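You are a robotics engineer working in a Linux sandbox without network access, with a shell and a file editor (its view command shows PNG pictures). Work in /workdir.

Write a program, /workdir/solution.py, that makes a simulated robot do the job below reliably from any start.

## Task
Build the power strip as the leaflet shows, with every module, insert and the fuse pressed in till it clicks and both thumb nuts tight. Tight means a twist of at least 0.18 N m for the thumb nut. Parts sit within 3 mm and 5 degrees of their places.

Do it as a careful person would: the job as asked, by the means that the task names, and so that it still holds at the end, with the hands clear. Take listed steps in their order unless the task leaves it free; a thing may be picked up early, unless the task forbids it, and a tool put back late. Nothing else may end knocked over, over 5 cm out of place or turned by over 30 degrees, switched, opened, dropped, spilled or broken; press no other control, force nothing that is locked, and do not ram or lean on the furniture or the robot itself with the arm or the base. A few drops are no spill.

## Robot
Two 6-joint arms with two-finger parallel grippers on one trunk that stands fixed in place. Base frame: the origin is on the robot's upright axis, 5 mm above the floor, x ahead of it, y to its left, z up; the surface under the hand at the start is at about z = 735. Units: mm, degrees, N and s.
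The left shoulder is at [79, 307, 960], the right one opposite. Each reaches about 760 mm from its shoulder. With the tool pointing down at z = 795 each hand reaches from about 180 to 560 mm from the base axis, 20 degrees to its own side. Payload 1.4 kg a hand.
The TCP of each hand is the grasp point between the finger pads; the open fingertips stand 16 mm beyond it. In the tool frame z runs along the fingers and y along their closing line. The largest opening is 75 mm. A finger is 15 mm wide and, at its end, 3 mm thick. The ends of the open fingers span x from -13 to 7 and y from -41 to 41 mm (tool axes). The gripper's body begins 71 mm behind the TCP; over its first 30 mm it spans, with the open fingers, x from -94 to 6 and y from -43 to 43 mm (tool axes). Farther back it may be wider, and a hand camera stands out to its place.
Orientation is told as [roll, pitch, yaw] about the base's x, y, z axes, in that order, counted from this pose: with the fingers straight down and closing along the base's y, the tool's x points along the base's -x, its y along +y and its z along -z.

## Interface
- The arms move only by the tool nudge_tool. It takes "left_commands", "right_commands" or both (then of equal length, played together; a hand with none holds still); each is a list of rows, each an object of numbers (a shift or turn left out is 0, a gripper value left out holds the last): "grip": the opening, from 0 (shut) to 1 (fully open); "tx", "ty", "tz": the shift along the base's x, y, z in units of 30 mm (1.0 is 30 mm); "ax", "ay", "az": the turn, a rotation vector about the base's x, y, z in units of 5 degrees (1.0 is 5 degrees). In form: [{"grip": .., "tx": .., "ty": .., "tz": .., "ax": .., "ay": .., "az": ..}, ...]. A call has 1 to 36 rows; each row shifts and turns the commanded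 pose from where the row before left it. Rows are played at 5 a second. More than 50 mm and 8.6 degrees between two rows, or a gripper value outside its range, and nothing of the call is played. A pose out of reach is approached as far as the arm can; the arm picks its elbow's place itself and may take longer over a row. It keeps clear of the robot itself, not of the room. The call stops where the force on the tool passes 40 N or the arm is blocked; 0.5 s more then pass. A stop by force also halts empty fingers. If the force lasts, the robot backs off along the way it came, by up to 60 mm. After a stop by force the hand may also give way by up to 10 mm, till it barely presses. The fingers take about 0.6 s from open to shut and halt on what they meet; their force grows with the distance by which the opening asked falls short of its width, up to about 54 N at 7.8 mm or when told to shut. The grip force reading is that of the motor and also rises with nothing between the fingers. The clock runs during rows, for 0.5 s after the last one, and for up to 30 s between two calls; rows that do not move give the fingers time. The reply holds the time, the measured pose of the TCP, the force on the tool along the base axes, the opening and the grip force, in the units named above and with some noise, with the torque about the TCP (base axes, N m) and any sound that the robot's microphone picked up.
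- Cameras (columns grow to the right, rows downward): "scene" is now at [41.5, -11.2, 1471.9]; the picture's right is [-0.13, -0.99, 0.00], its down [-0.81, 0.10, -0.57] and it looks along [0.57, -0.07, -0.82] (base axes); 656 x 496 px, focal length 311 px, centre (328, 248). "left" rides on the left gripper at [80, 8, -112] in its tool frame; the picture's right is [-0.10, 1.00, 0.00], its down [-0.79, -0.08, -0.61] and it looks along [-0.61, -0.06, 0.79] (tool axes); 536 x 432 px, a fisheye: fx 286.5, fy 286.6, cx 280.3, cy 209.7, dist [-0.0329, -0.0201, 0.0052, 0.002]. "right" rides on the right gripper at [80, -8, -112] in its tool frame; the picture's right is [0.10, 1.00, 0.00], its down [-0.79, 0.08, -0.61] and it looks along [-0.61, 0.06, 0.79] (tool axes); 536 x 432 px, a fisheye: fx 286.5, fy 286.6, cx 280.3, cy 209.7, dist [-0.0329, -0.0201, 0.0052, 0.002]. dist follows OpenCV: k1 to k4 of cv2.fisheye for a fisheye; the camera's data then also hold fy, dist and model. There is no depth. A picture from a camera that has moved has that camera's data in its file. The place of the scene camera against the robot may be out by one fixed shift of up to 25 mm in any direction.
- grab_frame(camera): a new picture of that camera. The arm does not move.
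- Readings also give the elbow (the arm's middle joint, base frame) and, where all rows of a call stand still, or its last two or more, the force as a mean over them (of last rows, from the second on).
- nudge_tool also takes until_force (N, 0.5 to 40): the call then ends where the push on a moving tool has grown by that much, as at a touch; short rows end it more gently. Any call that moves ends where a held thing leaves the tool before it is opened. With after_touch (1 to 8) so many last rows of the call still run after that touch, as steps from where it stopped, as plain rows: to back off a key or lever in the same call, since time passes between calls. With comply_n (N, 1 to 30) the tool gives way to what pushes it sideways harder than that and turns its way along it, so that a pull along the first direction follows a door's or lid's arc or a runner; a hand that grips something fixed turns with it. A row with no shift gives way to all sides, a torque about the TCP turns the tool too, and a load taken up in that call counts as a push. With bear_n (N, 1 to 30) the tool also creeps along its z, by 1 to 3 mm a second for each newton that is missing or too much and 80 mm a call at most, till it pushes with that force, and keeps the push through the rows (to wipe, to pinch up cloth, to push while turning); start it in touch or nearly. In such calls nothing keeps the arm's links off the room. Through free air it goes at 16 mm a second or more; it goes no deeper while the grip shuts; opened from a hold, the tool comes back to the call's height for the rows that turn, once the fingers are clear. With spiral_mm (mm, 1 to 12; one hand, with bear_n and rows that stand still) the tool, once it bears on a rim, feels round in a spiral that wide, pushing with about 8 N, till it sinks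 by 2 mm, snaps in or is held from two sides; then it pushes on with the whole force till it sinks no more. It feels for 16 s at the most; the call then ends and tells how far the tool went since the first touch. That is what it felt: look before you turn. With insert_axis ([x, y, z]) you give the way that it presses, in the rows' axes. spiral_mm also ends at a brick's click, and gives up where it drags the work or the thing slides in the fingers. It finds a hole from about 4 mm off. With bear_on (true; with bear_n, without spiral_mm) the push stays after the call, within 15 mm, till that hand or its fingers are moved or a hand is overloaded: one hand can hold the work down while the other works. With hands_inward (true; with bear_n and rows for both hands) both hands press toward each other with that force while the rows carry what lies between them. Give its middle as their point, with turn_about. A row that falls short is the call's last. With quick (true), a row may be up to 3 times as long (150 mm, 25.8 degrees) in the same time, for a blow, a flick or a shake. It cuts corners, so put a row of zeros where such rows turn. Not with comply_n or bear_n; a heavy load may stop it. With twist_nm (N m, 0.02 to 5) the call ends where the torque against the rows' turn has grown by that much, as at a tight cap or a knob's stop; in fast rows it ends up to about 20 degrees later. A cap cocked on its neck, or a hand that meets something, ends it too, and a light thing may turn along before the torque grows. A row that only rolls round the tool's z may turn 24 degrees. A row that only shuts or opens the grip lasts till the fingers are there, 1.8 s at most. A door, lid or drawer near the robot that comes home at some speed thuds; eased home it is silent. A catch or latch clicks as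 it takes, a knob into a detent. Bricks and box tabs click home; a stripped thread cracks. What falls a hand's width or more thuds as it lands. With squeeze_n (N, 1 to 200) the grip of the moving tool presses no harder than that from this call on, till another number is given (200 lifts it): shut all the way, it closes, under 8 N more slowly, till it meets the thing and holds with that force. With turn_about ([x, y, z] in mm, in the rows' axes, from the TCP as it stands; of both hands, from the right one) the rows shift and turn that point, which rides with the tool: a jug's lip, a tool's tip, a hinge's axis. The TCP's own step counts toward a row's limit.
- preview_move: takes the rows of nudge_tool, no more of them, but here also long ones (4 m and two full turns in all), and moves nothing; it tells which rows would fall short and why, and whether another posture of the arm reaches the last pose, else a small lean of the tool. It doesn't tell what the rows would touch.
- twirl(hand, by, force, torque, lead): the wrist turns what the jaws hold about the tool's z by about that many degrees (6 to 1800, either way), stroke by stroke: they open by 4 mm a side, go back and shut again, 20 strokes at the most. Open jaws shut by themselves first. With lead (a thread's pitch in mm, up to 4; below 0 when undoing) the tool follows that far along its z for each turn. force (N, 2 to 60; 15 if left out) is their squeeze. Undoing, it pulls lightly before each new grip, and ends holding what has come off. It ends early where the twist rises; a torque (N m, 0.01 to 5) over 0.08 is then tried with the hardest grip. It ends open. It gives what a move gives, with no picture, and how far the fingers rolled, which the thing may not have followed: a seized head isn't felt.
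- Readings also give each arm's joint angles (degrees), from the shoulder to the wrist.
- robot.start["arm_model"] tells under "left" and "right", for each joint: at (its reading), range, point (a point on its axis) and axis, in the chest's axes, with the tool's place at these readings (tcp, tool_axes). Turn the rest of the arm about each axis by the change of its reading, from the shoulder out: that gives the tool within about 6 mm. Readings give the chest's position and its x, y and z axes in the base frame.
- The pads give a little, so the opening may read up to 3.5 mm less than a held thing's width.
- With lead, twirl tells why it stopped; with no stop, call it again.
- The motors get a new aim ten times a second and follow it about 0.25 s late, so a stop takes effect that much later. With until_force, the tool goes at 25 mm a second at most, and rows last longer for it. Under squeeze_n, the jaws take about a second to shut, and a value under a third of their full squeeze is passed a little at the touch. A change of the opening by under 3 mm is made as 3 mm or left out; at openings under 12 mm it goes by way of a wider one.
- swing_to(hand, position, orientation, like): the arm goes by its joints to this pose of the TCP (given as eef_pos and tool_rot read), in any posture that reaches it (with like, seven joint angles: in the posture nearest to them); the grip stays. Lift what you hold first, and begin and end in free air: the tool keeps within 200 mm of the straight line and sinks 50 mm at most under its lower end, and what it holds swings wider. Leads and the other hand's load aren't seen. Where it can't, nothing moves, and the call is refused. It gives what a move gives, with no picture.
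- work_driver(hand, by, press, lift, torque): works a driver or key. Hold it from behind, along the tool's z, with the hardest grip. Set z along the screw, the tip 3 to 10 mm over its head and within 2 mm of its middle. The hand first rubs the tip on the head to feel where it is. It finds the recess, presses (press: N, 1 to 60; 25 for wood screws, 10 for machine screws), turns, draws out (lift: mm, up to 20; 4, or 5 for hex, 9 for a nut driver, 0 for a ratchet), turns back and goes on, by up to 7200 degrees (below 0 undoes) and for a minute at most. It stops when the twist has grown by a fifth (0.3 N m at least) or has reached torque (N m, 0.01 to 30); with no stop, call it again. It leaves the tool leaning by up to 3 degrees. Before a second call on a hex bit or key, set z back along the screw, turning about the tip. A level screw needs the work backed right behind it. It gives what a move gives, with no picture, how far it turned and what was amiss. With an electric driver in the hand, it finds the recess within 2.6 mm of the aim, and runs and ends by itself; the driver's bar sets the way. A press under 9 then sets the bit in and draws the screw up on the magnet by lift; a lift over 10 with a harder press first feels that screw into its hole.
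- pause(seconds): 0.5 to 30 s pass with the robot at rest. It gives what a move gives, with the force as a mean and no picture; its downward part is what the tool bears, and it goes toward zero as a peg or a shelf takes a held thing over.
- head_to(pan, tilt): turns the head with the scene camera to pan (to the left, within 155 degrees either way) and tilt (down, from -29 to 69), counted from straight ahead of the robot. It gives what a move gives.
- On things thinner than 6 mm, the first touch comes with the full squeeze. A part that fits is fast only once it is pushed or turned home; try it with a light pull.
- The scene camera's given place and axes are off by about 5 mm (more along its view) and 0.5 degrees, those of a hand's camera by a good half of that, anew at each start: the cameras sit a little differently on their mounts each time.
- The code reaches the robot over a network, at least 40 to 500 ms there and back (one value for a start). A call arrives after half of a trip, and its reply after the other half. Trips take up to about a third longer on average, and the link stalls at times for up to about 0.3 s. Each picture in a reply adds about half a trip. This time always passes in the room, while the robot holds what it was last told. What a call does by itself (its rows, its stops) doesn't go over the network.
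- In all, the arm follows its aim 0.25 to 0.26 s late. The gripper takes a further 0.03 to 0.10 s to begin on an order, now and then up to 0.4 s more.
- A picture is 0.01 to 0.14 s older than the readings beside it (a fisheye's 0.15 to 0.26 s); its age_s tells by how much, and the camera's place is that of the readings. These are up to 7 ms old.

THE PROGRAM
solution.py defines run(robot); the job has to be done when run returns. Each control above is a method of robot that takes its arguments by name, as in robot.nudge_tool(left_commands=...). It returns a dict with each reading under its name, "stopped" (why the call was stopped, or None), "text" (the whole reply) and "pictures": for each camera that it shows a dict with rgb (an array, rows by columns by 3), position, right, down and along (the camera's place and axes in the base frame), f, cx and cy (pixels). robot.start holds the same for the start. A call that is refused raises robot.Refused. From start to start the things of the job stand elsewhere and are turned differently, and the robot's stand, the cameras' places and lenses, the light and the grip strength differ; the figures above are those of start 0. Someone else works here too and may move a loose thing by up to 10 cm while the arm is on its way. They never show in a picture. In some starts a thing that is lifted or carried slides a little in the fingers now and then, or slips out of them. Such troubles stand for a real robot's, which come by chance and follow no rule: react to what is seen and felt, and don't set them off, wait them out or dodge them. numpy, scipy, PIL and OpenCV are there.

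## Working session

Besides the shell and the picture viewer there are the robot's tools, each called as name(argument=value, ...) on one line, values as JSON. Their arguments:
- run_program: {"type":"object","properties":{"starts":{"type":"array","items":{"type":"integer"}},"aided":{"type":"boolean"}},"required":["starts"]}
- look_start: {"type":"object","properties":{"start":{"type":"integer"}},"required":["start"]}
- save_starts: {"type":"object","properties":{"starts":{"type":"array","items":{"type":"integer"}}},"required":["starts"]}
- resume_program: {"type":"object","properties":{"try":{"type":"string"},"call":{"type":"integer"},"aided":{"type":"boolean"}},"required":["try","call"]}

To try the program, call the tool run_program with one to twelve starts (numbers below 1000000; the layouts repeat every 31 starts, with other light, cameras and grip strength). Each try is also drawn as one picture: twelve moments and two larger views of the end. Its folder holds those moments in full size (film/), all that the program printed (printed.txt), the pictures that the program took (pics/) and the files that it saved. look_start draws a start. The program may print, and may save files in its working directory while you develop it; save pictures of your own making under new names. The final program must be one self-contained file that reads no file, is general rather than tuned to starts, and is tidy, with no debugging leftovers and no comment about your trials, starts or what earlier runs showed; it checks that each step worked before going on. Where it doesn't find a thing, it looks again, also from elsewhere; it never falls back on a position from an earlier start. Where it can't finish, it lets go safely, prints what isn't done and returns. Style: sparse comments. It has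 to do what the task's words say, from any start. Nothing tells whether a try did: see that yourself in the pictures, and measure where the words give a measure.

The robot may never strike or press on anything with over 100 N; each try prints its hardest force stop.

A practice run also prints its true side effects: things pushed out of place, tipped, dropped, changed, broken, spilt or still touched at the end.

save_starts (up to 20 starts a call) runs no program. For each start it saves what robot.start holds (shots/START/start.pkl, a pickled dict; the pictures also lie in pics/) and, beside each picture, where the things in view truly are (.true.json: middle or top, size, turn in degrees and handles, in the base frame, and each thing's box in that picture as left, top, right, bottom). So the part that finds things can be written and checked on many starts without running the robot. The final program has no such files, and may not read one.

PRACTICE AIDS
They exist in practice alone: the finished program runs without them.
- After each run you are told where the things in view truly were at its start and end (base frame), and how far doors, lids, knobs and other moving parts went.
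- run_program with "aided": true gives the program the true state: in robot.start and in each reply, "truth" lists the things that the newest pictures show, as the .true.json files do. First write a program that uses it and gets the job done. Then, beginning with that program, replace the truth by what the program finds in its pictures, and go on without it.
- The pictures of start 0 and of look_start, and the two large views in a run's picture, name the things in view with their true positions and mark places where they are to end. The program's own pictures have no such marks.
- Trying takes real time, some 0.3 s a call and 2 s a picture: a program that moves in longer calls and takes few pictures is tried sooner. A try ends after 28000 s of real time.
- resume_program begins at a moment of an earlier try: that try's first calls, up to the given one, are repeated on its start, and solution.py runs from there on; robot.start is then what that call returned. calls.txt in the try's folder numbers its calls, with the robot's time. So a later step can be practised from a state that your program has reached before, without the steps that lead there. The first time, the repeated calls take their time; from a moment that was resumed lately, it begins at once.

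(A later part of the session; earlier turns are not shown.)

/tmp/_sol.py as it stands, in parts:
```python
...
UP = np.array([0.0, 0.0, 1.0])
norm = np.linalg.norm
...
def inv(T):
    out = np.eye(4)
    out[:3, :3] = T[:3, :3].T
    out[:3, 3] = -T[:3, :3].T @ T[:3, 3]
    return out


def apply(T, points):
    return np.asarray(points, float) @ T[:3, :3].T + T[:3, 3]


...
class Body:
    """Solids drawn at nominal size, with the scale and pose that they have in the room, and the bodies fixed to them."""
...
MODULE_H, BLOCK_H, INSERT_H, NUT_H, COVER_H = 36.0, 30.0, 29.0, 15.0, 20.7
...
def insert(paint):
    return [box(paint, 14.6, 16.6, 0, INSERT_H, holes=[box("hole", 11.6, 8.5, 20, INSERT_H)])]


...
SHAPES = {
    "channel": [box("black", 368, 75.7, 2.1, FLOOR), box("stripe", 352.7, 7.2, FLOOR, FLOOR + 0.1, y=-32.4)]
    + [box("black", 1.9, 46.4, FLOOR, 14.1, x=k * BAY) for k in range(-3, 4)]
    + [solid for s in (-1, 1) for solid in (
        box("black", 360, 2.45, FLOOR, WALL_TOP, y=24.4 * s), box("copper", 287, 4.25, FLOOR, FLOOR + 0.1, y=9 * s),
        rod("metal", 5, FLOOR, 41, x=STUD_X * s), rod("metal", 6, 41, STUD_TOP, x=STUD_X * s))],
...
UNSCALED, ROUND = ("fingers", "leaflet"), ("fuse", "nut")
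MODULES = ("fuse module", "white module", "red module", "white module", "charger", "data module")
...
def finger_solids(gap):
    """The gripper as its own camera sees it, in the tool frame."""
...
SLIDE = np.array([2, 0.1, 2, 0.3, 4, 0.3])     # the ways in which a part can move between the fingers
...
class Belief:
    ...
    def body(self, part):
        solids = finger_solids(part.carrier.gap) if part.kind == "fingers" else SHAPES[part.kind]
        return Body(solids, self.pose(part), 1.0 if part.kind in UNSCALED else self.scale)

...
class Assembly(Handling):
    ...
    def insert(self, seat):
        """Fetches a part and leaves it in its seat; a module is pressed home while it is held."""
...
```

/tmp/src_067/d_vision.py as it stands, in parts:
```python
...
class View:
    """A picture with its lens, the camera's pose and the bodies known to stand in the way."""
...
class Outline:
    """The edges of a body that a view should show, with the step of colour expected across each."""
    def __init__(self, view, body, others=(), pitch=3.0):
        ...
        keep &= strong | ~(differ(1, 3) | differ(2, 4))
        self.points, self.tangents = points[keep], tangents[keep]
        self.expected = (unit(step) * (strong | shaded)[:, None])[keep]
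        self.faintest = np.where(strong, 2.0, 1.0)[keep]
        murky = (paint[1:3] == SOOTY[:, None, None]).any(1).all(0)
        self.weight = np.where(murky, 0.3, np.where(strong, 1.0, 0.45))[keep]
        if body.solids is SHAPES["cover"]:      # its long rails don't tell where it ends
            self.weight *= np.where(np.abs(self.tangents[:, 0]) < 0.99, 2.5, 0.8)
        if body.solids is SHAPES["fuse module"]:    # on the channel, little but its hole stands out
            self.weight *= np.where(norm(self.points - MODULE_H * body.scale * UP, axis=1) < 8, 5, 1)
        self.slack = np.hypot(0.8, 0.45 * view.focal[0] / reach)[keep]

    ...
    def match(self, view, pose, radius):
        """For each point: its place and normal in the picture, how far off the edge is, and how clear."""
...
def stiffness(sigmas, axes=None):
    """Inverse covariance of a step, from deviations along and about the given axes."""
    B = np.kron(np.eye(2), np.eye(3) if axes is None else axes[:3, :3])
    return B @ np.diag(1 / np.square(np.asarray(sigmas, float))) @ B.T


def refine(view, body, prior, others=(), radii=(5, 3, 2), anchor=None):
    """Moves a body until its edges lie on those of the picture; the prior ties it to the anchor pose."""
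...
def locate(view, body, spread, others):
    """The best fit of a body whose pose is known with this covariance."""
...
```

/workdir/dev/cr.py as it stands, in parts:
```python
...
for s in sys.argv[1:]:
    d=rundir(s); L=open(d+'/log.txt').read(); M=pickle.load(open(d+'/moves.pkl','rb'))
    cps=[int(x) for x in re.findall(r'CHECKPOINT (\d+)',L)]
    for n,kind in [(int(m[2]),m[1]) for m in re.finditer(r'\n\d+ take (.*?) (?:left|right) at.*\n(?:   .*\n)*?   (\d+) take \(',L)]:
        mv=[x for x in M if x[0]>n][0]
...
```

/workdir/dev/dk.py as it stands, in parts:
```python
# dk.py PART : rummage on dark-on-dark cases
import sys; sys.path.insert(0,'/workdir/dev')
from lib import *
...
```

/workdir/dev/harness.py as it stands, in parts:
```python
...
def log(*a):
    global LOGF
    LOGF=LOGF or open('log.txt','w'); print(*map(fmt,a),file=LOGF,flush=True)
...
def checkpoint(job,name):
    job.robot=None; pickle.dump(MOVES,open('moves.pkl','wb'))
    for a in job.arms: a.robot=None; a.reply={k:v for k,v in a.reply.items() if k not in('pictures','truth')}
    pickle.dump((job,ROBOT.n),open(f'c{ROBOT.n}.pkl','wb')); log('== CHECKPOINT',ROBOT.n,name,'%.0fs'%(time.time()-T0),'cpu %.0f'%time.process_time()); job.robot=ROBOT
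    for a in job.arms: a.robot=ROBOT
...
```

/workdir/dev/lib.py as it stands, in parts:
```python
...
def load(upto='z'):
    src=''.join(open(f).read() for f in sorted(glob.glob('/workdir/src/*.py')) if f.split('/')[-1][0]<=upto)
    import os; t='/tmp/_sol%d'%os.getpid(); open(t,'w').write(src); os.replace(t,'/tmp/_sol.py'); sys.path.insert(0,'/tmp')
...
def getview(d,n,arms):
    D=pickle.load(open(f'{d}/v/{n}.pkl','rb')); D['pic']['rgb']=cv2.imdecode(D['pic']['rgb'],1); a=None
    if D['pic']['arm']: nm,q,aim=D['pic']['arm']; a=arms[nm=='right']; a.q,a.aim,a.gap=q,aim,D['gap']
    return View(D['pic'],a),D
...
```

```bash
cd /workdir && export OMP_NUM_THREADS=1; grep -n "^SLIDE\|^LYING\|^LEANING" src/*.py; sed -n '/^def locate/,/^def /p' src/d_vision.py; grep -n "lower" dev/harness.py | cut -c1-200; cat > /tmp/t10.py <<'E'
import sys,re; sys.path.insert(0,'/workdir/dev')
from lib import *
_i=Outline.__init__
def init(s,view,body,*a,**k):
    _i(s,view,body,*a,**k)
    if body.solids is SHAPES['fuse module']: s.weight=s.weight/np.where(norm(s.points-MODULE_H*body.scale*UP,axis=1)<8,5,1)
Outline.__init__=init
R=[]
for d in sorted(glob.glob('/workdir/runs/06[014]_start*')+glob.glob('/workdir/runs/071_start*')):
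    r=d.split('/')[-1].replace('start',''); see=None; pecks=[]
    for l in open(d+'/log.txt'):
        if re.match(r'\d+ take',l) or 'CHECKPOINT' in l:
            if see and pecks:
                n,kind,sh=see; D=pickle.load(open(f'{d}/v/{n}.pkl','rb')); D['pic']['rgb']=cv2.imdecode(D['pic']['rgb'],1); v=View(D['pic'])
                k,P,S,v.pose,tool,others=[m for m in D['ms'] if m[0]==kind][-1]; v.screens=[Body(finger_solids(D['gap']),tool)]
                bs=[Body(SHAPES[k],Q,1 if k in UNSCALED else S) for k,Q in others]; b=Body(SHAPES[kind],P,S); C=others[0][1]
                f0=refine(v,b,stiffness([.5,.3,.5,.5,.7,.5],tool),bs,(2,))
                out=[]
                for fac in (1,):
                    f=locate(v,b,np.linalg.inv(stiffness(np.hypot(fac*np.array(SLIDE),[.5,.3,.5,.5,.7,.5]),tool)),bs); out+=[f.share,(f.pose-P)[:3,3]@C[:3,:3]]
                R.append((r,n,kind,len(pecks),f0.share,*out,pecks[-1],norm(apply(P,36*S*UP)-v.eye)))
            see=None; pecks=[]; m=re.match(r'\d+ take ([a-z ]+?) (left|right)',l); kind0=m and m[1]
        m=re.match(r'\s*see (\d+) ([a-z ]+) (\S+)',l)
        if m and not pecks and m[2] in MODULES and m[2]==globals().get('kind0'): see=int(m[1]),m[2],float(m[3])
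        m=re.match(r'\s*\d+ lower \(\d+\) \[(\S+) (\S+) (\S+)\]',l)
        if m: pecks.append([float(x) for x in m.groups()])
pickle.dump(R,open('/tmp/inhand.pkl','wb')); print(len(R),'dist',np.percentile([x[-1] for x in R],[0,50,100]))
for lo,hi in ((0,.72),(.72,.8),(.8,.86),(.86,.92),(.92,1.1)):
    S=[x for x in R if lo<=x[4]<hi]; print(lo,hi,len(S),'pecks %.2f'%np.mean([x[3] for x in S]),'gain>.05',sum(x[5]-x[4]>.05 for x in S))
for x in sorted(R,key=lambda x:x[4]-x[5]):
    if x[5]-x[4]>.04 or x[3]>=5: print(x[0],x[1],x[2][:5],'pecks',x[3],'%.2f->%.2f'%x[4:6],np.round(x[6],1),'entered at',x[7])
E
python /tmp/t10.py
```

```text
src/f_belief.py:15:SLIDE = np.array([2, 0.1, 2, 0.3, 4, 0.3])     # the ways in which a part can move between the fingers
src/f_belief.py:16:LYING = np.array([3, 3, 0.02, 0.02, 0.02, 3])  # on the table
src/f_belief.py:17:LEANING = np.array([3, 3, 6, 7, 7, 6])         # and on other things
def locate(view, body, spread, others):
    """The best fit of a body whose pose is known with this covariance."""
    outline = Outline(view, body, others)
    if outline.weight.sum() < 8:
        return Fit(body.pose)
    middle = np.median(apply(body.pose, outline.points), axis=0)
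    lever = carried(np.eye(6), body.pose[:3, 3], middle)
    doubt = np.sqrt(np.diag(lever @ spread @ lever.T))
    pixels = doubt[:3].max() * view.focal[0] / norm(middle - view.eye)

    def from_(start, radii):
        return refine(view, body.at(start), np.linalg.inv(spread), others, radii, body.pose)

    fits = [from_(body.pose, (5, 3, 2) if pixels > 1.2 else (3, 2))]
    if pixels > 2.5 and fits[0].share < 0.9:
        heights, turns = (np.array([0, -1.5, 1.5])[:1 + 2 * (d > small)] * d for d, small in ((doubt[2], 4), (doubt[5], 1)))
        fits.append(from_(sweep(view, body, 3 * doubt[:3].max(), others, heights, turns)[0], (7, 5, 3, 2)))
        for hop in np.random.default_rng(0).multivariate_normal(np.zeros(6), spread, 2 + 4 * (pixels > 6)):
            best = max(fits, key=lambda fit: fit.merit)
            fits.append(from_(moved(best.pose, hop * min(3 / pixels, 0.7)), (7, 4, 3, 2)))
    return max(fits, key=lambda fit: fit.merit)


82:traced(Assembly,'lower',after=lambda s,o,seat,p,g,d:[rel(s,p,s.home(seat,g))[:3]])
284 dist [130.62 142.08 162.15]
0 0.72 5 pecks 8.40 gain>.05 5
0.72 0.8 18 pecks 2.06 gain>.05 7
0.8 0.86 32 pecks 1.59 gain>.05 3
0.86 0.92 104 pecks 1.89 gain>.05 5
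0.92 1.1 125 pecks 1.22 gain>.05 0
071_243 226 white pecks 8 0.64->0.95 [ 1.2  0.  -1.9] entered at [-2.0, -0.6, 7.5]
060_166 212 white pecks 1 0.70->0.95 [ 1.3  0.  -1.8] entered at [-0.6, -1.1, 15.1]
071_238 181 charg pecks 6 0.72->0.94 [ 0.8 -0.  -1.1] entered at [-0.6, -0.7, 11.7]
064_210 339 data  pecks 5 0.76->0.97 [ 1.3 -0.  -1.2] entered at [-1.2, 0.1, 10.7]
060_177 111 fuse  pecks 2 0.71->0.89 [ 1.4  0.  -1.5] entered at [-0.8, -0.5, 12.5]
061_189 447 white pecks 1 0.82->0.98 [-0.7 -0.  -0.4] entered at [2.2, -0.3, 11.1]
071_243 87 fuse  pecks 11 0.63->0.78 [ 0.   0.  -0.9] entered at [0.1, -0.3, 10.7]
060_171 114 fuse  pecks 3 0.76->0.87 [ 0.3 -0.  -0.3] entered at [0.0, -0.9, 14.0]
060_178 94 fuse  pecks 1 0.87->0.97 [-0.9  0.  -0.3] entered at [1.0, -0.4, 10.7]
071_235 234 red m pecks 1 0.77->0.86 [-0.2 -0.  -0.6] entered at [1.1, -0.4, 11.4]
061_179 125 fuse  pecks 3 0.88->0.97 [ 0.7  0.  -0.1] entered at [-0.7, -0.6, 12.4]
071_239 177 fuse  pecks 20 0.65->0.74 [ 1.   0.  -0.4] entered at [1.1, -1.2, 4.6]
061_189 510 data  pecks 1 0.76->0.85 [ 0.3 -0.  -0.3] entered at [1.0, 1.5, 13.7]
064_192 321 data  pecks 1 0.88->0.96 [-0.4 -0.  -1.2] entered at [0.5, -0.3, 10.4]
064_209 87 fuse  pecks 2 0.87->0.94 [-0.9  0.  -0.3] entered at [1.5, -0.0, 3.2]
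064_220 398 data  pecks 1 0.76->0.83 [ 0.6  0.  -0.2] entered at [2.7, 5.6, 23.0]
061_180 145 red m pecks 1 0.76->0.82 [-0.1  0.  -0.3] entered at [-1.5, 0.2, 5.9]
060_171 244 charg pecks 3 0.85->0.91 [-0.4 -0.  -1.1] entered at [0.9, 0.5, 16.4]
064_194 221 charg pecks 1 0.82->0.88 [-1.3  0.1 -0.2] entered at [-1.3, -0.5, 11.8]
064_193 184 white pecks 1 0.92->0.97 [-0.2 -0.  -0.1] entered at [0.6, 0.1, 11.4]
064_221 360 data  pecks 1 0.78->0.83 [ 0.8  0.  -0.4] entered at [1.2, 2.5, 10.9]
071_240 92 fuse  pecks 1 0.86->0.91 [-1.   0.  -0.2] entered at [0.1, 0.8, 11.0]
071_236 325 data  pecks 1 0.86->0.91 [ 1.6  0.  -0.3] entered at [1.7, 0.4, 12.2]
061_189 219 fuse  pecks 1 0.88->0.93 [-0.5  0.  -0.8] entered at [0.6, 0.1, 11.5]
061_180 203 charg pecks 1 0.86->0.91 [ 0.2  0.  -0.4] entered at [2.0, 0.1, 12.4]
064_212 216 charg pecks 1 0.75->0.80 [ 0.3 -0.   0. ] entered at [-0.4, -0.4, 6.5]
064_221 140 fuse  pecks 8 0.87->0.92 [-0.4  0.  -0.7] entered at [-0.3, -0.8, 9.7]
064_194 242 data  pecks 1 0.88->0.92 [-1.3 -0.  -0.4] entered at [1.6, 0.5, 13.2]
061_187 151 white pecks 1 0.90->0.94 [ 0.5  0.  -1.3] entered at [0.3, -0.4, 12.1]
071_241 177 red m pecks 6 0.83->0.85 [ 0.6  0.  -0.3] entered at [0.8, 0.5, 12.1]
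060_175 212 charg pecks 6 0.88->0.89 [-0.3  0.  -0. ] entered at [2.1, -0.4, 7.5]
064_204 498 white pecks 16 0.90->0.91 [ 0.2 -0.  -0.2] entered at [7.3, -0.5, 43.8]
061_191 135 white pecks 7 0.86->0.86 [ 0.1 -0.  -0.2] entered at [-0.3, -0.1, 7.1]
064_204 288 white pecks 42 0.90->0.91 [-0.1 -0.   0.3] entered at [10.3, 1.3, 42.3]
064_220 255 white pecks 5 0.92->0.92 [ 0.2 -0.  -0.3] entered at [0.1, -0.4, 12.6]
071_245 95 fuse  pecks 7 0.99->0.98 [ 0.  0. -0.] entered at [0.1, -1.3, 11.8]
```

```bash
cd /workdir && wc -l src/*.py && cat src/j_scout.py
```

```text
    86 src/a_geom.py
   145 src/b_shapes.py
   122 src/c_parts.py
   238 src/d_vision.py
   145 src/e_arm.py
   254 src/f_belief.py
   187 src/g_find.py
   232 src/h_plan.py
   161 src/i_rig.py
   204 src/j_scout.py
   527 src/k_job.py
  2301 total
# ---------------------------------------------------------------- surveying the table

KIT = {"cover": 1, "fuse module": 1, "white module": 2, "red module": 1, "charger": 1, "data module": 1,
       "end block": 2, "fuse": 1, "blue insert": 1, "yellow insert": 1, "nut": 2}


class Scout(Rig):
    """Finds the channel, the parts and what else lies about, and finds them again when they have moved."""

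    def survey(self):
        belief = self.belief
        search = self.find_channel()
        leaflet = search.leaflet(belief.pose(self.channel)).pose
        belief.put(Part("leaflet"), None, raised(leaflet, belief.table - leaflet[2, 3]), 3 * LYING)
        belief.measure(search.view, belief.parts[-1], 0.5)
        for arm in self.arms:
            self.calibrate(arm)
        searches = [self.overview()]
        belief.measure(searches[0].view, self.channel, 0.6)
        for kind, count in KIT.items():
            with contextlib.suppress(Trouble):
                while len(self.known(kind)) < count:
                    self.seek(kind, searches)
        belief.orient(searches[0].view)
        bare, strange, shown = np.any([search.ground() for search in searches], axis=0)
        unfit = ~bare & (strange | ~shown)
        feet = [apply(body.pose, body.bounds() * np.array([1, 0, 0]))[:, :2] for body in belief.bodies()]
        sides = ConvexHull(np.concatenate(feet)).equations
        among = (GRID[..., :2] @ sides[:, :2].T + sides[:, 2]).max(-1) < 15    # only between the parts is there table for sure
        self.ground[:] = np.where(among & ~opened(unfit, 7), Relief.BARE, Relief.VOID)
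        self.ground[opened(unfit & ~opened(unfit, 110), 12)] = Relief.CLUTTER

    def known(self, kind):
        return [part for part in self.belief.parts if part.kind == kind]

    def clutter(self, place, radius):
        """The cells so near a place that are taken to hold something that isn't part of the kit."""
        return (self.ground == Relief.CLUTTER) & (norm(GRID[..., :2] - place[:2], axis=-1) < radius)

    def overview(self, pan=0):
        for arm in self.arms:
            self.park(arm)
        self.robot.head_to(pan=pan, tilt=55)
        return Search(self.belief, self.picture())

    def find_channel(self):
        belief = self.belief
        for pan in (0, 20, -20):
            search = self.overview(pan)
            for lead in search.leads("channel"):
                fit = search.identify("channel", lead, np.eye(4))
                belief.put(self.channel, None, resting("channel", 1, fit.pose, belief.table), 5 * LYING)
                if fit.colour > 0.3 and belief.measure(search.view, self.channel, 0.65).good:
                    return search
                belief.forget(self.channel)
        raise Trouble("the channel isn't in sight")

    def check_channel(self):
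        """Follows the channel if it has been moved."""
        belief, search = self.belief, self.overview()
        if not belief.measure(search.view, self.channel, 0.6).good:
            body, others = belief.assembly(self.channel)
            poses = [shift(x, y, 0) @ body.pose @ turn(2, yaw)
                     for x in (-80, 0, 80) for y in (-80, 0, 80) for yaw in range(-30, 31, 3)]
            fit = search.best_fit(body, others, poses, 45)
            if fit.share > 0.55:
                belief.put(self.channel, None, resting("channel", 1, fit.pose, belief.table), LYING)

    def calibrate(self, arm):
        """Learns an arm's flaws by looking at the whole channel, then at its nearer half, from several sides."""
        tried, found = [], 0
        for attempt in range(16):
            channel = self.belief.pose(self.channel)
            along = np.linspace(-190 if found < 3 else 0, 190, 7) * np.sign(channel[1, 0]) * arm.side
            with contextlib.suppress(Trouble):
                view = self.peer(apply(channel, np.outer(along, [1, 0, 0])), 330 - 15 * found, tried, [arm], OPEN - 8 * found)
                self.belief.measure(view, Part("fingers", np.eye(4), arm), 0.7)
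                if self.belief.anchor(view, self.channel, 0.72).good:
                    found += 1
                    if found < 3:
                        self.belief.review(view, self.channel)
                elif (attempt - found) % 3 == 1:
                    self.check_channel()
            if found == 7:
                return
        if found < 4:
            raise Trouble(f"the {arm.name} hand doesn't see the channel")

    def peer(self, points, distance, tried, arms=None, gap=OPEN, directions=(-UP,)):
        """Takes a picture of some points with the hand that has the best view."""
        ways = [(*self.viewpoint(arm, points, distance, tried, directions), arm) for arm in arms or self.arms]
        tool, cost, arm = min(ways, key=lambda way: way[1] + 0.5 * (way[2] in self.parked))
        if cost == np.inf:
            raise Trouble(f"no hand can look at {np.round(np.mean(points, axis=0))}")
        tried.append(tool)
        self.travel(arm, tool, gap=gap, rest=4)
        return self.picture(arm)

    def guesses(self, kind, searches):
        """Where a part may be: at the leads from the head's camera, on the long parts if it fell, or else anywhere."""
        for pan in (0, 25, -25):
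            scene = searches[0] if searches and not searches[0].view.arm and not pan else self.overview(pan)
            leads = scene.leads(kind, 4 if pan else 6)
            seen = [any(search.view.arm and norm(search.view.eye[:2] - lead[:2]) < 100 for search in searches) for lead in leads]
            yield from leads[np.argsort(seen, kind="stable")][:2 if pan else 4]
            for part in (self.channel, *self.known("cover")) if kind in self.fallen and not pan else ():
                yield from (np.r_[apply(self.belief.pose(part), [x, 0, 0])[:2], 90] for x in range(-150, 151, 75))
        middle = self.belief.pose(self.channel)[1, 3] / 2
        yield from ((x, middle + y, 90) for y in range(-550, 551, 220) for x in (240, 450, 660))

    def lookouts(self, kind, searches):
        """Where to look for a part: twice where it was last had or glimpsed, once at each guess."""
        def trace():
            if kind in self.traces:
                yield from [np.r_[self.traces[kind][:2], 90]] * 2
                self.traces.pop(kind, None)

        yield from trace()
        for guess in self.guesses(kind, searches):
            yield guess
            yield from trace()

    def seek(self, kind, searches):
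        """Looks about till it has found one more part of a kind."""
        count, tried = len(self.known(kind)), []
        for x, y, yaw, *_ in self.lookouts(kind, searches):
            spine = np.outer(np.linspace(-0.5, 0.5, 7), [extent(kind)[0], 0, 0])
            points = apply(shift(x, y, self.belief.table + 15) @ turn(2, yaw), spine)
            with contextlib.suppress(Trouble):
                view = self.peer(points, 310 if kind == "cover" else 250, tried)
                self.belief.anchor(view, self.channel)
                searches.append(self.notice(view, kind, np.array([x, y, yaw, 0])))
                for part in self.known(kind)[count:] if kind in self.fallen else ():
                    self.inspect(part)
            if len(self.known(kind)) > count:
                return
            del tried[:-1]
        self.fallen.add(kind)
        raise Trouble(f"the {kind} isn't to be found")

    def notice(self, view, wanted, hunch):
        """Takes note of the missing parts that a view shows.

        The wanted kind is also tried at a hunch, and on all its faces; but any box would pass for a lying module."""
        belief, search = self.belief, Search(self.belief, view)
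        for kind, count in KIT.items():
            for lead in [*search.leads(kind, 3), *[hunch] * (kind == wanted)] if len(self.known(kind)) < count else ():
                if len(self.known(kind)) == count or norm(np.r_[lead[:2], belief.table] - view.eye) > 400:
                    continue
                ways = rests(kind, belief.scale)
                fit = search.identify(kind, lead, ways.pop(int(extent(kind).argmax() == 2)))
                may_lie = kind not in MODULES or kind in self.fallen and self.clutter(lead, 12).sum() < 30
                if kind == wanted and fit.share < 0.85 and may_lie:
                    rivals = [search.identify(kind, lead, rest) for rest in ways]
                    fit = max([fit] + [rival for rival in rivals if rival.share > fit.share + 0.08], key=lambda fit: fit.merit)
                if search.convinces(kind, fit, 0.77 if kind == wanted else 0.82):
                    part = Part(kind, unsure=fit.pose[2, 2] < 0.9 or kind in self.fallen, fallen=kind in self.fallen)
                    belief.put(part, None, resting(kind, belief.scale, fit.pose, belief.table), LYING)
                    belief.measure(view, part, 0.6)
                    self.traces.pop(kind, None)
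                elif kind == wanted and fit.count > 20 and search.convinces(kind, fit, 0.62):
                    self.traces[kind] = fit.pose[:3, 3]
        if wanted in self.fallen and len(self.known(wanted)) < KIT[wanted]:
            fit = search.rummage(wanted, hunch)
            if fit.count > 1.4 * extent(wanted).min() and search.convinces(wanted, fit, 0.78):
                belief.put(Part(wanted, unsure=True, fallen=True), None, fit.pose, LEANING)
                belief.measure(view, belief.parts[-1], 0.6)
            elif fit.colour > 0.5:
                self.traces[wanted] = fit.pose[:3, 3]
        return search

    def lose(self, part):
        pose = self.belief.pose(part)
        if part.carrier or pose[2, 2] < 0.9 or pose[2, 3] > self.belief.table + 4:
            self.fallen.add(part.kind)
        self.traces[part.kind] = pose[:3, 3]
        self.belief.forget(part)

    def confirm(self, view, part):
        """Makes sure that a loose part lies as it is thought to, or else forgets it; unless the view hides it."""
        belief = self.belief
        belief.anchor(view, self.channel)
        fit = belief.verify(view, part)
        amiss = fit.expected and not fit.good
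        if amiss and part.fallen:
            belief.put(part, None, belief.pose(part), LEANING)
        part.unsure &= part.kind != "cover" and belief.review(view, part) < 4
        if amiss and not belief.verify(view, part).good:
            self.lose(part)
            raise Trouble(f"the {part.kind} isn't where it should be")

    def inspect(self, part):
        """Looks at a part from its ends till it is clear which way round it lies."""
        tried, pose = [], self.belief.pose(part)
        axis = pose[:3, 2 if abs(pose[2, 2]) < 0.9 else 0]
        directions = unit([axis - 1.1 * UP, -axis - 1.1 * UP])
        try:
            while part.unsure and len(tried) < 3:
                self.confirm(self.peer([middle_of(part.kind, self.belief.scale, pose)], 200, tried, directions=directions), part)
                directions = unit([-np.sign(tried[-1][:3, :3] @ SIGHT @ axis) * axis - 1.1 * UP])
        finally:
            part.unsure = False
```

```bash
cd /workdir && cat src/g_find.py
```

```text
# ---------------------------------------------------------------- finding things

# Ranges of hue, saturation and brightness, with the table as white of brightness 1.
ANY_HUE = (-999, 999)
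DARK, PALE = (ANY_HUE, (-1, 0.4), (-1, 0.56)), (ANY_HUE, (-1, 0.2), (0.55, 9))
LOOKS = {
    "channel": DARK, "fuse module": DARK, "nut": DARK, "charger": (ANY_HUE, (-1, 0.3), (0.36, 0.76)),
    "white module": PALE, "cover": PALE, "red module": ((-35, 20), (0.45, 2), (0.25, 9)),
    "data module": ((10, 75), (0.12, 0.55), (0.5, 9)), "end block": ((85, 180), (0.22, 2), (0.15, 9)),
    "blue insert": ((190, 250), (0.38, 2), (0.3, 9)), "yellow insert": ((30, 70), (0.55, 2), (0.45, 9)),
    "fuse": ((0, 40), (0.5, 2), (0.5, 9)),
}
FAINT = {"white module": 0.1, "data module": 0.1, "charger": -0.35}    # these can look much like the table around them
CELL = 2.5
GRID = np.stack(np.meshgrid(np.arange(120, 900, CELL), np.arange(-750, 750, CELL), 0, indexing="ij"), -1)[:, :, 0]


def blur(image, sigma):
    return cv2.GaussianBlur(np.asarray(image, np.float32), (0, 0), sigma)


def opened(mask, width):
    """The part of a mask on the grid that is at least so wide."""
    disc = cv2.getStructuringElement(cv2.MORPH_ELLIPSE, (int(width / CELL) | 1,) * 2)
    return cv2.morphologyEx(mask.astype(np.uint8), cv2.MORPH_OPEN, disc) > 0


class Search:
    """Looks in one view for things that are not yet known."""

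    def __init__(self, belief, view):
        self.belief, self.view = belief, view
        belief.orient(view)
        self.pixels = np.stack(np.meshgrid(*(np.arange(n) for n in view.rgb.shape[1::-1])), -1)
        spots, grey = view.on_plane(self.pixels, belief.table), view.tones[..., 0]
        usable = view.shows(self.pixels, 2) & ~self.covered(view.screens, 9)
        near = usable & (norm(spots[..., :2] - [430, 0], axis=-1) < (700 if view.arm else 260))
        near = near if near.any() else usable.copy()
        near &= grey > 0.6 * np.percentile(grey[near], 95)
        low, high = np.percentile(grey[near], (40, 75))
        tint = blur(view.rgb, 0.7) / np.median(view.rgb[near & (grey >= low) & (grey <= high)], axis=0)
        rough = blur(np.hypot(*np.gradient(np.log(grey + 10))), 0.8)
        calm = rough < 1.2 * np.percentile(rough[near], 30) + 0.017
        plain = (usable & calm & (np.ptp(tint, axis=-1) < 0.12) & (np.abs(tint[..., 1] - 0.95) < 0.33))[..., None]
        spread = 30 if view.arm else 12
        tint *= (blur(plain, spread)[..., None] + 0.01) / (blur(tint * plain, spread) + 0.01)
        self.hsv = cv2.cvtColor(tint.astype(np.float32), cv2.COLOR_RGB2HSV)
        self.usable, self.plain = usable, plain[..., 0]

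    def covered(self, bodies, swell=3):
        """The pixels that show these bodies."""
        coarse = self.pixels[::2, ::2] + 0.5
        owner = cast(bodies, self.view.eye, self.view.rays(coarse).reshape(-1, 3))[3].reshape(coarse.shape[:2])
        mask = cv2.resize((owner >= 0).astype(np.uint8), self.pixels.shape[1::-1], interpolation=cv2.INTER_NEAREST)
        return cv2.dilate(mask, np.ones((swell, swell), np.uint8)) > 0

    def flat(self, image, height):
        """An image laid onto the grid, so high above the table."""
        uv = self.view.project(GRID + (self.belief.table + height) * UP)
        return sample(np.asarray(image, np.float32), uv) * self.view.shows(uv, 1)

    def likeness(self, kind):
        """For each pixel, from 0 to 1, how well it suits a kind of part."""
        low, high = np.array(LOOKS[kind], np.float32).T
        hsv = self.hsv.copy()
        hsv[..., 0] = (hsv[..., 0] + 60) % 360 - 60
        within = np.clip(np.minimum(hsv - low, high - hsv) / [10, 0.08, 0.06] + 0.5, 0, 1).prod(-1)
        return within * (1 - self.plain * (LOOKS[kind] is PALE))

    def leads(self, kind, most=5):
        """Likely places (x, y, yaw, score) for a kind of part, the best first."""
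        self.belief.orient(self.view)
        length, width, height = extent(kind) * self.belief.scale
        long = length > 100
        level, free = min(height, width) / 2 - 12 * (kind == "channel"), self.usable & ~self.covered(self.belief.bodies(), 5)
        image, seen, plain = (self.flat(mask * free, level) for mask in (self.likeness(kind), 1, self.plain))
        if kind in FAINT:
            image = 0.5 * image + 0.5 * seen * ~opened((plain > 0.5) | (seen < 0.5), 24)
        if long:
            u, v = np.mgrid[-90:91, -90:91] * CELL
            yaws, responses = np.arange(0, 180, 3), []
            for c, s in zip(np.cos(np.radians(yaws)), np.sin(np.radians(yaws))):
                outside = np.maximum(np.abs(c * u + s * v) - length / 2, np.abs(c * v - s * u) - width / 2 - 3)
                core, ring = (outside < 0) & (outside > -20), (outside > 4) & (outside < 16)
                responses.append(cv2.filter2D(image, -1, core / core.sum() - ring / ring.sum()))
            response, yaw = np.max(responses, 0), yaws[np.argmax(responses, 0)]
        else:
            sigma = 0.5 * (length * width * height) ** (1 / 3) / CELL
            (xx, xy), (_, yy) = (np.gradient(slope) for slope in np.gradient(blur(image, sigma) * -sigma ** 2))
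            response, yaw = (xx + yy) / 2 - np.hypot((xx - yy) / 2, xy), 0 * xx
            response *= np.clip(5 * (blur(plain, 22) + 0.02) / (blur(seen, 22) + 0.03) - 0.5, 0, 1)
        middle = self.belief.pose(self.belief.parts[0])[:2, 3] if self.belief.parts else (430, 0)
        away = norm(GRID[..., :2] - middle, axis=-1)
        response /= 1 + ((away / 400) ** 2 if long else (away / 680) ** 6)
        response *= np.hypot(GRID[..., 0] - 60, np.abs(GRID[..., 1]) - 300) < 790
        peaks = (response == ndimage.maximum_filter(response, int(width / CELL) + 4)) & (response > 0.05)
        found = np.c_[GRID[peaks][:, :2], yaw[peaks], response[peaks]]
        return found[np.argsort(-found[:, 3])[:most]]

    def best_fit(self, body, others, poses, span=0):
        """Tries a body at all these poses, each slid by up to span; gives the fit that explains most edges."""
        prior = stiffness([8, 8, 0.5, 0.3, 0.3, 15] if self.view.arm else [15, 15, 4, 0.2, 0.2, 5])
        if span:
            swept = sorted((sweep(self.view, body.at(pose), span, others) for pose in poses), key=lambda found: -found[1])
            poses = [pose for pose, _ in swept[:4]]
        return max((refine(self.view, body.at(pose), prior, others) for pose in poses), key=lambda fit: fit.merit)

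    def match(self, kind, poses, span=0):
        """The best fit of a part at one of these poses or their lookalikes, with its colouring."""
        belief = self.belief
        body, others = Body(SHAPES[kind], None, belief.scale), belief.bodies()
        poses = lookalikes(kind, belief.scale, self.best_fit(body, others, poses, span).pose)
        fit = self.best_fit(body, others, [resting(kind, belief.scale, pose, belief.table) for pose in poses])
        fit.colour = self.colouring(kind, fit.pose, others) if fit.share > 0.5 else 0
        return fit

    def identify(self, kind, lead, rest):
        """The best fit of a part that lies near a lead in this way."""
        length, width, _ = extent(kind)
        if length > 100:
            ways = [shift(x, 0, 0) @ turn(2, yaw) for x in (-44, 0, 44) for yaw in (-2, 0, 2)]
        else:
            lopsided = kind == "data module" or kind in ROUND and abs(rest[2, 2]) < 0.9
            ways = turn(2, range(0, 360 if lopsided else 1 if kind in ROUND else 180, 12))
        span = 5 + width / 3 + 12 * (kind in FAINT)
        return self.match(kind, shift(*lead[:2], self.belief.table) @ turn(2, lead[2]) @ ways @ rest, span)

    def rummage(self, kind, place):
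        """The best fit of a part that has fallen near a place and may lie askew on other things."""
        belief, view, dark = self.belief, self.view, LOOKS[kind] is DARK
        body, others = Body(SHAPES[kind], None, belief.scale), belief.bodies()
        fellows = [other for other in others if other.solids is body.solids]
        eye, ray, span = np.r_[place[:2], belief.table + 70], -UP, 45 if kind == "nut" else 33
        if not dark and kind not in FAINT:
            blobs = blur(self.flat(self.likeness(kind) * self.usable * ~self.covered(fellows), 30), 3)
            blobs /= 1 + (norm(GRID[..., :2] - place[:2], axis=-1) / 110) ** 4
            eye, span = view.eye, extent(kind).max() / 2
            ray = unit(GRID.reshape(-1, 3)[blobs.argmax()] + (belief.table + 30) * UP - eye)
        level = np.clip(eye[2] + ray[2] * cast(others, eye, ray[None])[0][0], belief.table + 12, belief.table + 50)
        poses = shift(*(eye + ray * (level + 10 - eye[2]) / ray[2])[:2], level) @ tumbles(kind, belief.scale)
        swept = sorted((sweep(view, body.at(pose), span) for pose in poses), key=lambda found: -found[1])
        swept = [pose for pose, _ in swept if not belief.occupied(kind, pose)][:30] or poses[:1]
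        prior = stiffness(2 * LEANING)
        fit, start = max(((refine(view, body.at(pose), prior, others), pose) for pose in swept), key=lambda pair: pair[0].merit)
        for hop in np.random.default_rng(0).normal(0, 0.6 * LEANING, (20, 6)):
            fit = max(fit, refine(view, body.at(moved(fit.pose, hop)), prior, others, anchor=start), key=lambda fit: fit.merit)
        fit.colour = 0.5 if dark or kind in FAINT else self.colouring(kind, fit.pose, fellows)
        return fit

    def convinces(self, kind, fit, least):
        """Whether a fit has this share of its edges and the right colour, and no other module's face fits there better."""
        corners = apply(fit.pose, Body(SHAPES[kind], None, self.belief.scale).corners())
        gloss = {"cover": 0.12, "fuse module": max(fit.colour - 0.76, 0)}.get(kind, 0)    # mirroring hides some edges
        overturned = {"fuse": 0.15, "white module": 0.45 * (fit.count > 40)}.get(kind, 0) * (fit.pose[2, 2] < 0.1)
        if fit.share < least - gloss or fit.colour < FAINT.get(kind, 0.3) - overturned:
            return False
        for other in set(MODULES) - {kind} if kind in MODULES and fit.pose[2, 2] > 0.9 else ():
            rival = self.match(other, [fit.pose])
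            if rival.share - fit.share > 0.1 * (fit.colour - rival.colour) + 0.3 * (1 - rival.count / fit.count):
                return False
        return self.view.shows(self.view.project(corners)).mean() > 0.85 and not self.belief.occupied(kind, fit.pose)

    def colouring(self, kind, pose, others):
        """How much more a part's colour shows inside its outline than just around it."""
        body = Body(SHAPES[kind][:1 if kind == "fuse" else None], pose, self.belief.scale)
        free, like = self.usable & ~self.covered(others), self.likeness(kind)
        inside = self.covered([body], 1)
        away = ndimage.distance_transform_edt(~inside)
        inner, outer = like[inside & free], like[(away > 2) & (away < 7) & free]
        return inner.sum() / (len(inner) + 1) - outer.sum() / (len(outer) + 1)

    def leaflet(self, channel):
        """The pose of the leaflet, which stands somewhere behind the channel."""
        yaw = wrap(bearing(channel[:3, 0]) + 90, 180) - 90
        poses = [shift(channel[:3, 3]) @ turn(2, yaw) @ shift(x, y, 0) @ turn(2, skew) @ turn(0, LEAFLET_LEAN)
                 for x in (-120, 0, 120) for y in (100, 220) for skew in range(-20, 21, 4)]
        return self.best_fit(Body(SHAPES["leaflet"], None), self.belief.bodies(), poses, 65)

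    def ground(self):
        """The cells of the grid that this view shows as bare table, as something unknown, and at all."""
        away = GRID + self.belief.table * UP - self.view.eye
        shown = (self.flat(self.usable, 0) > 0.9) & (norm(away[..., :2], axis=-1) < -1.5 * away[..., 2])
        free = shown & (self.flat(self.covered(self.belief.bodies(), 11), 0) < 0.1)
        bare = opened((self.flat(self.plain, 0) > 0.5) | ~free, 12)
        return free & bare, free & ~bare, shown
```

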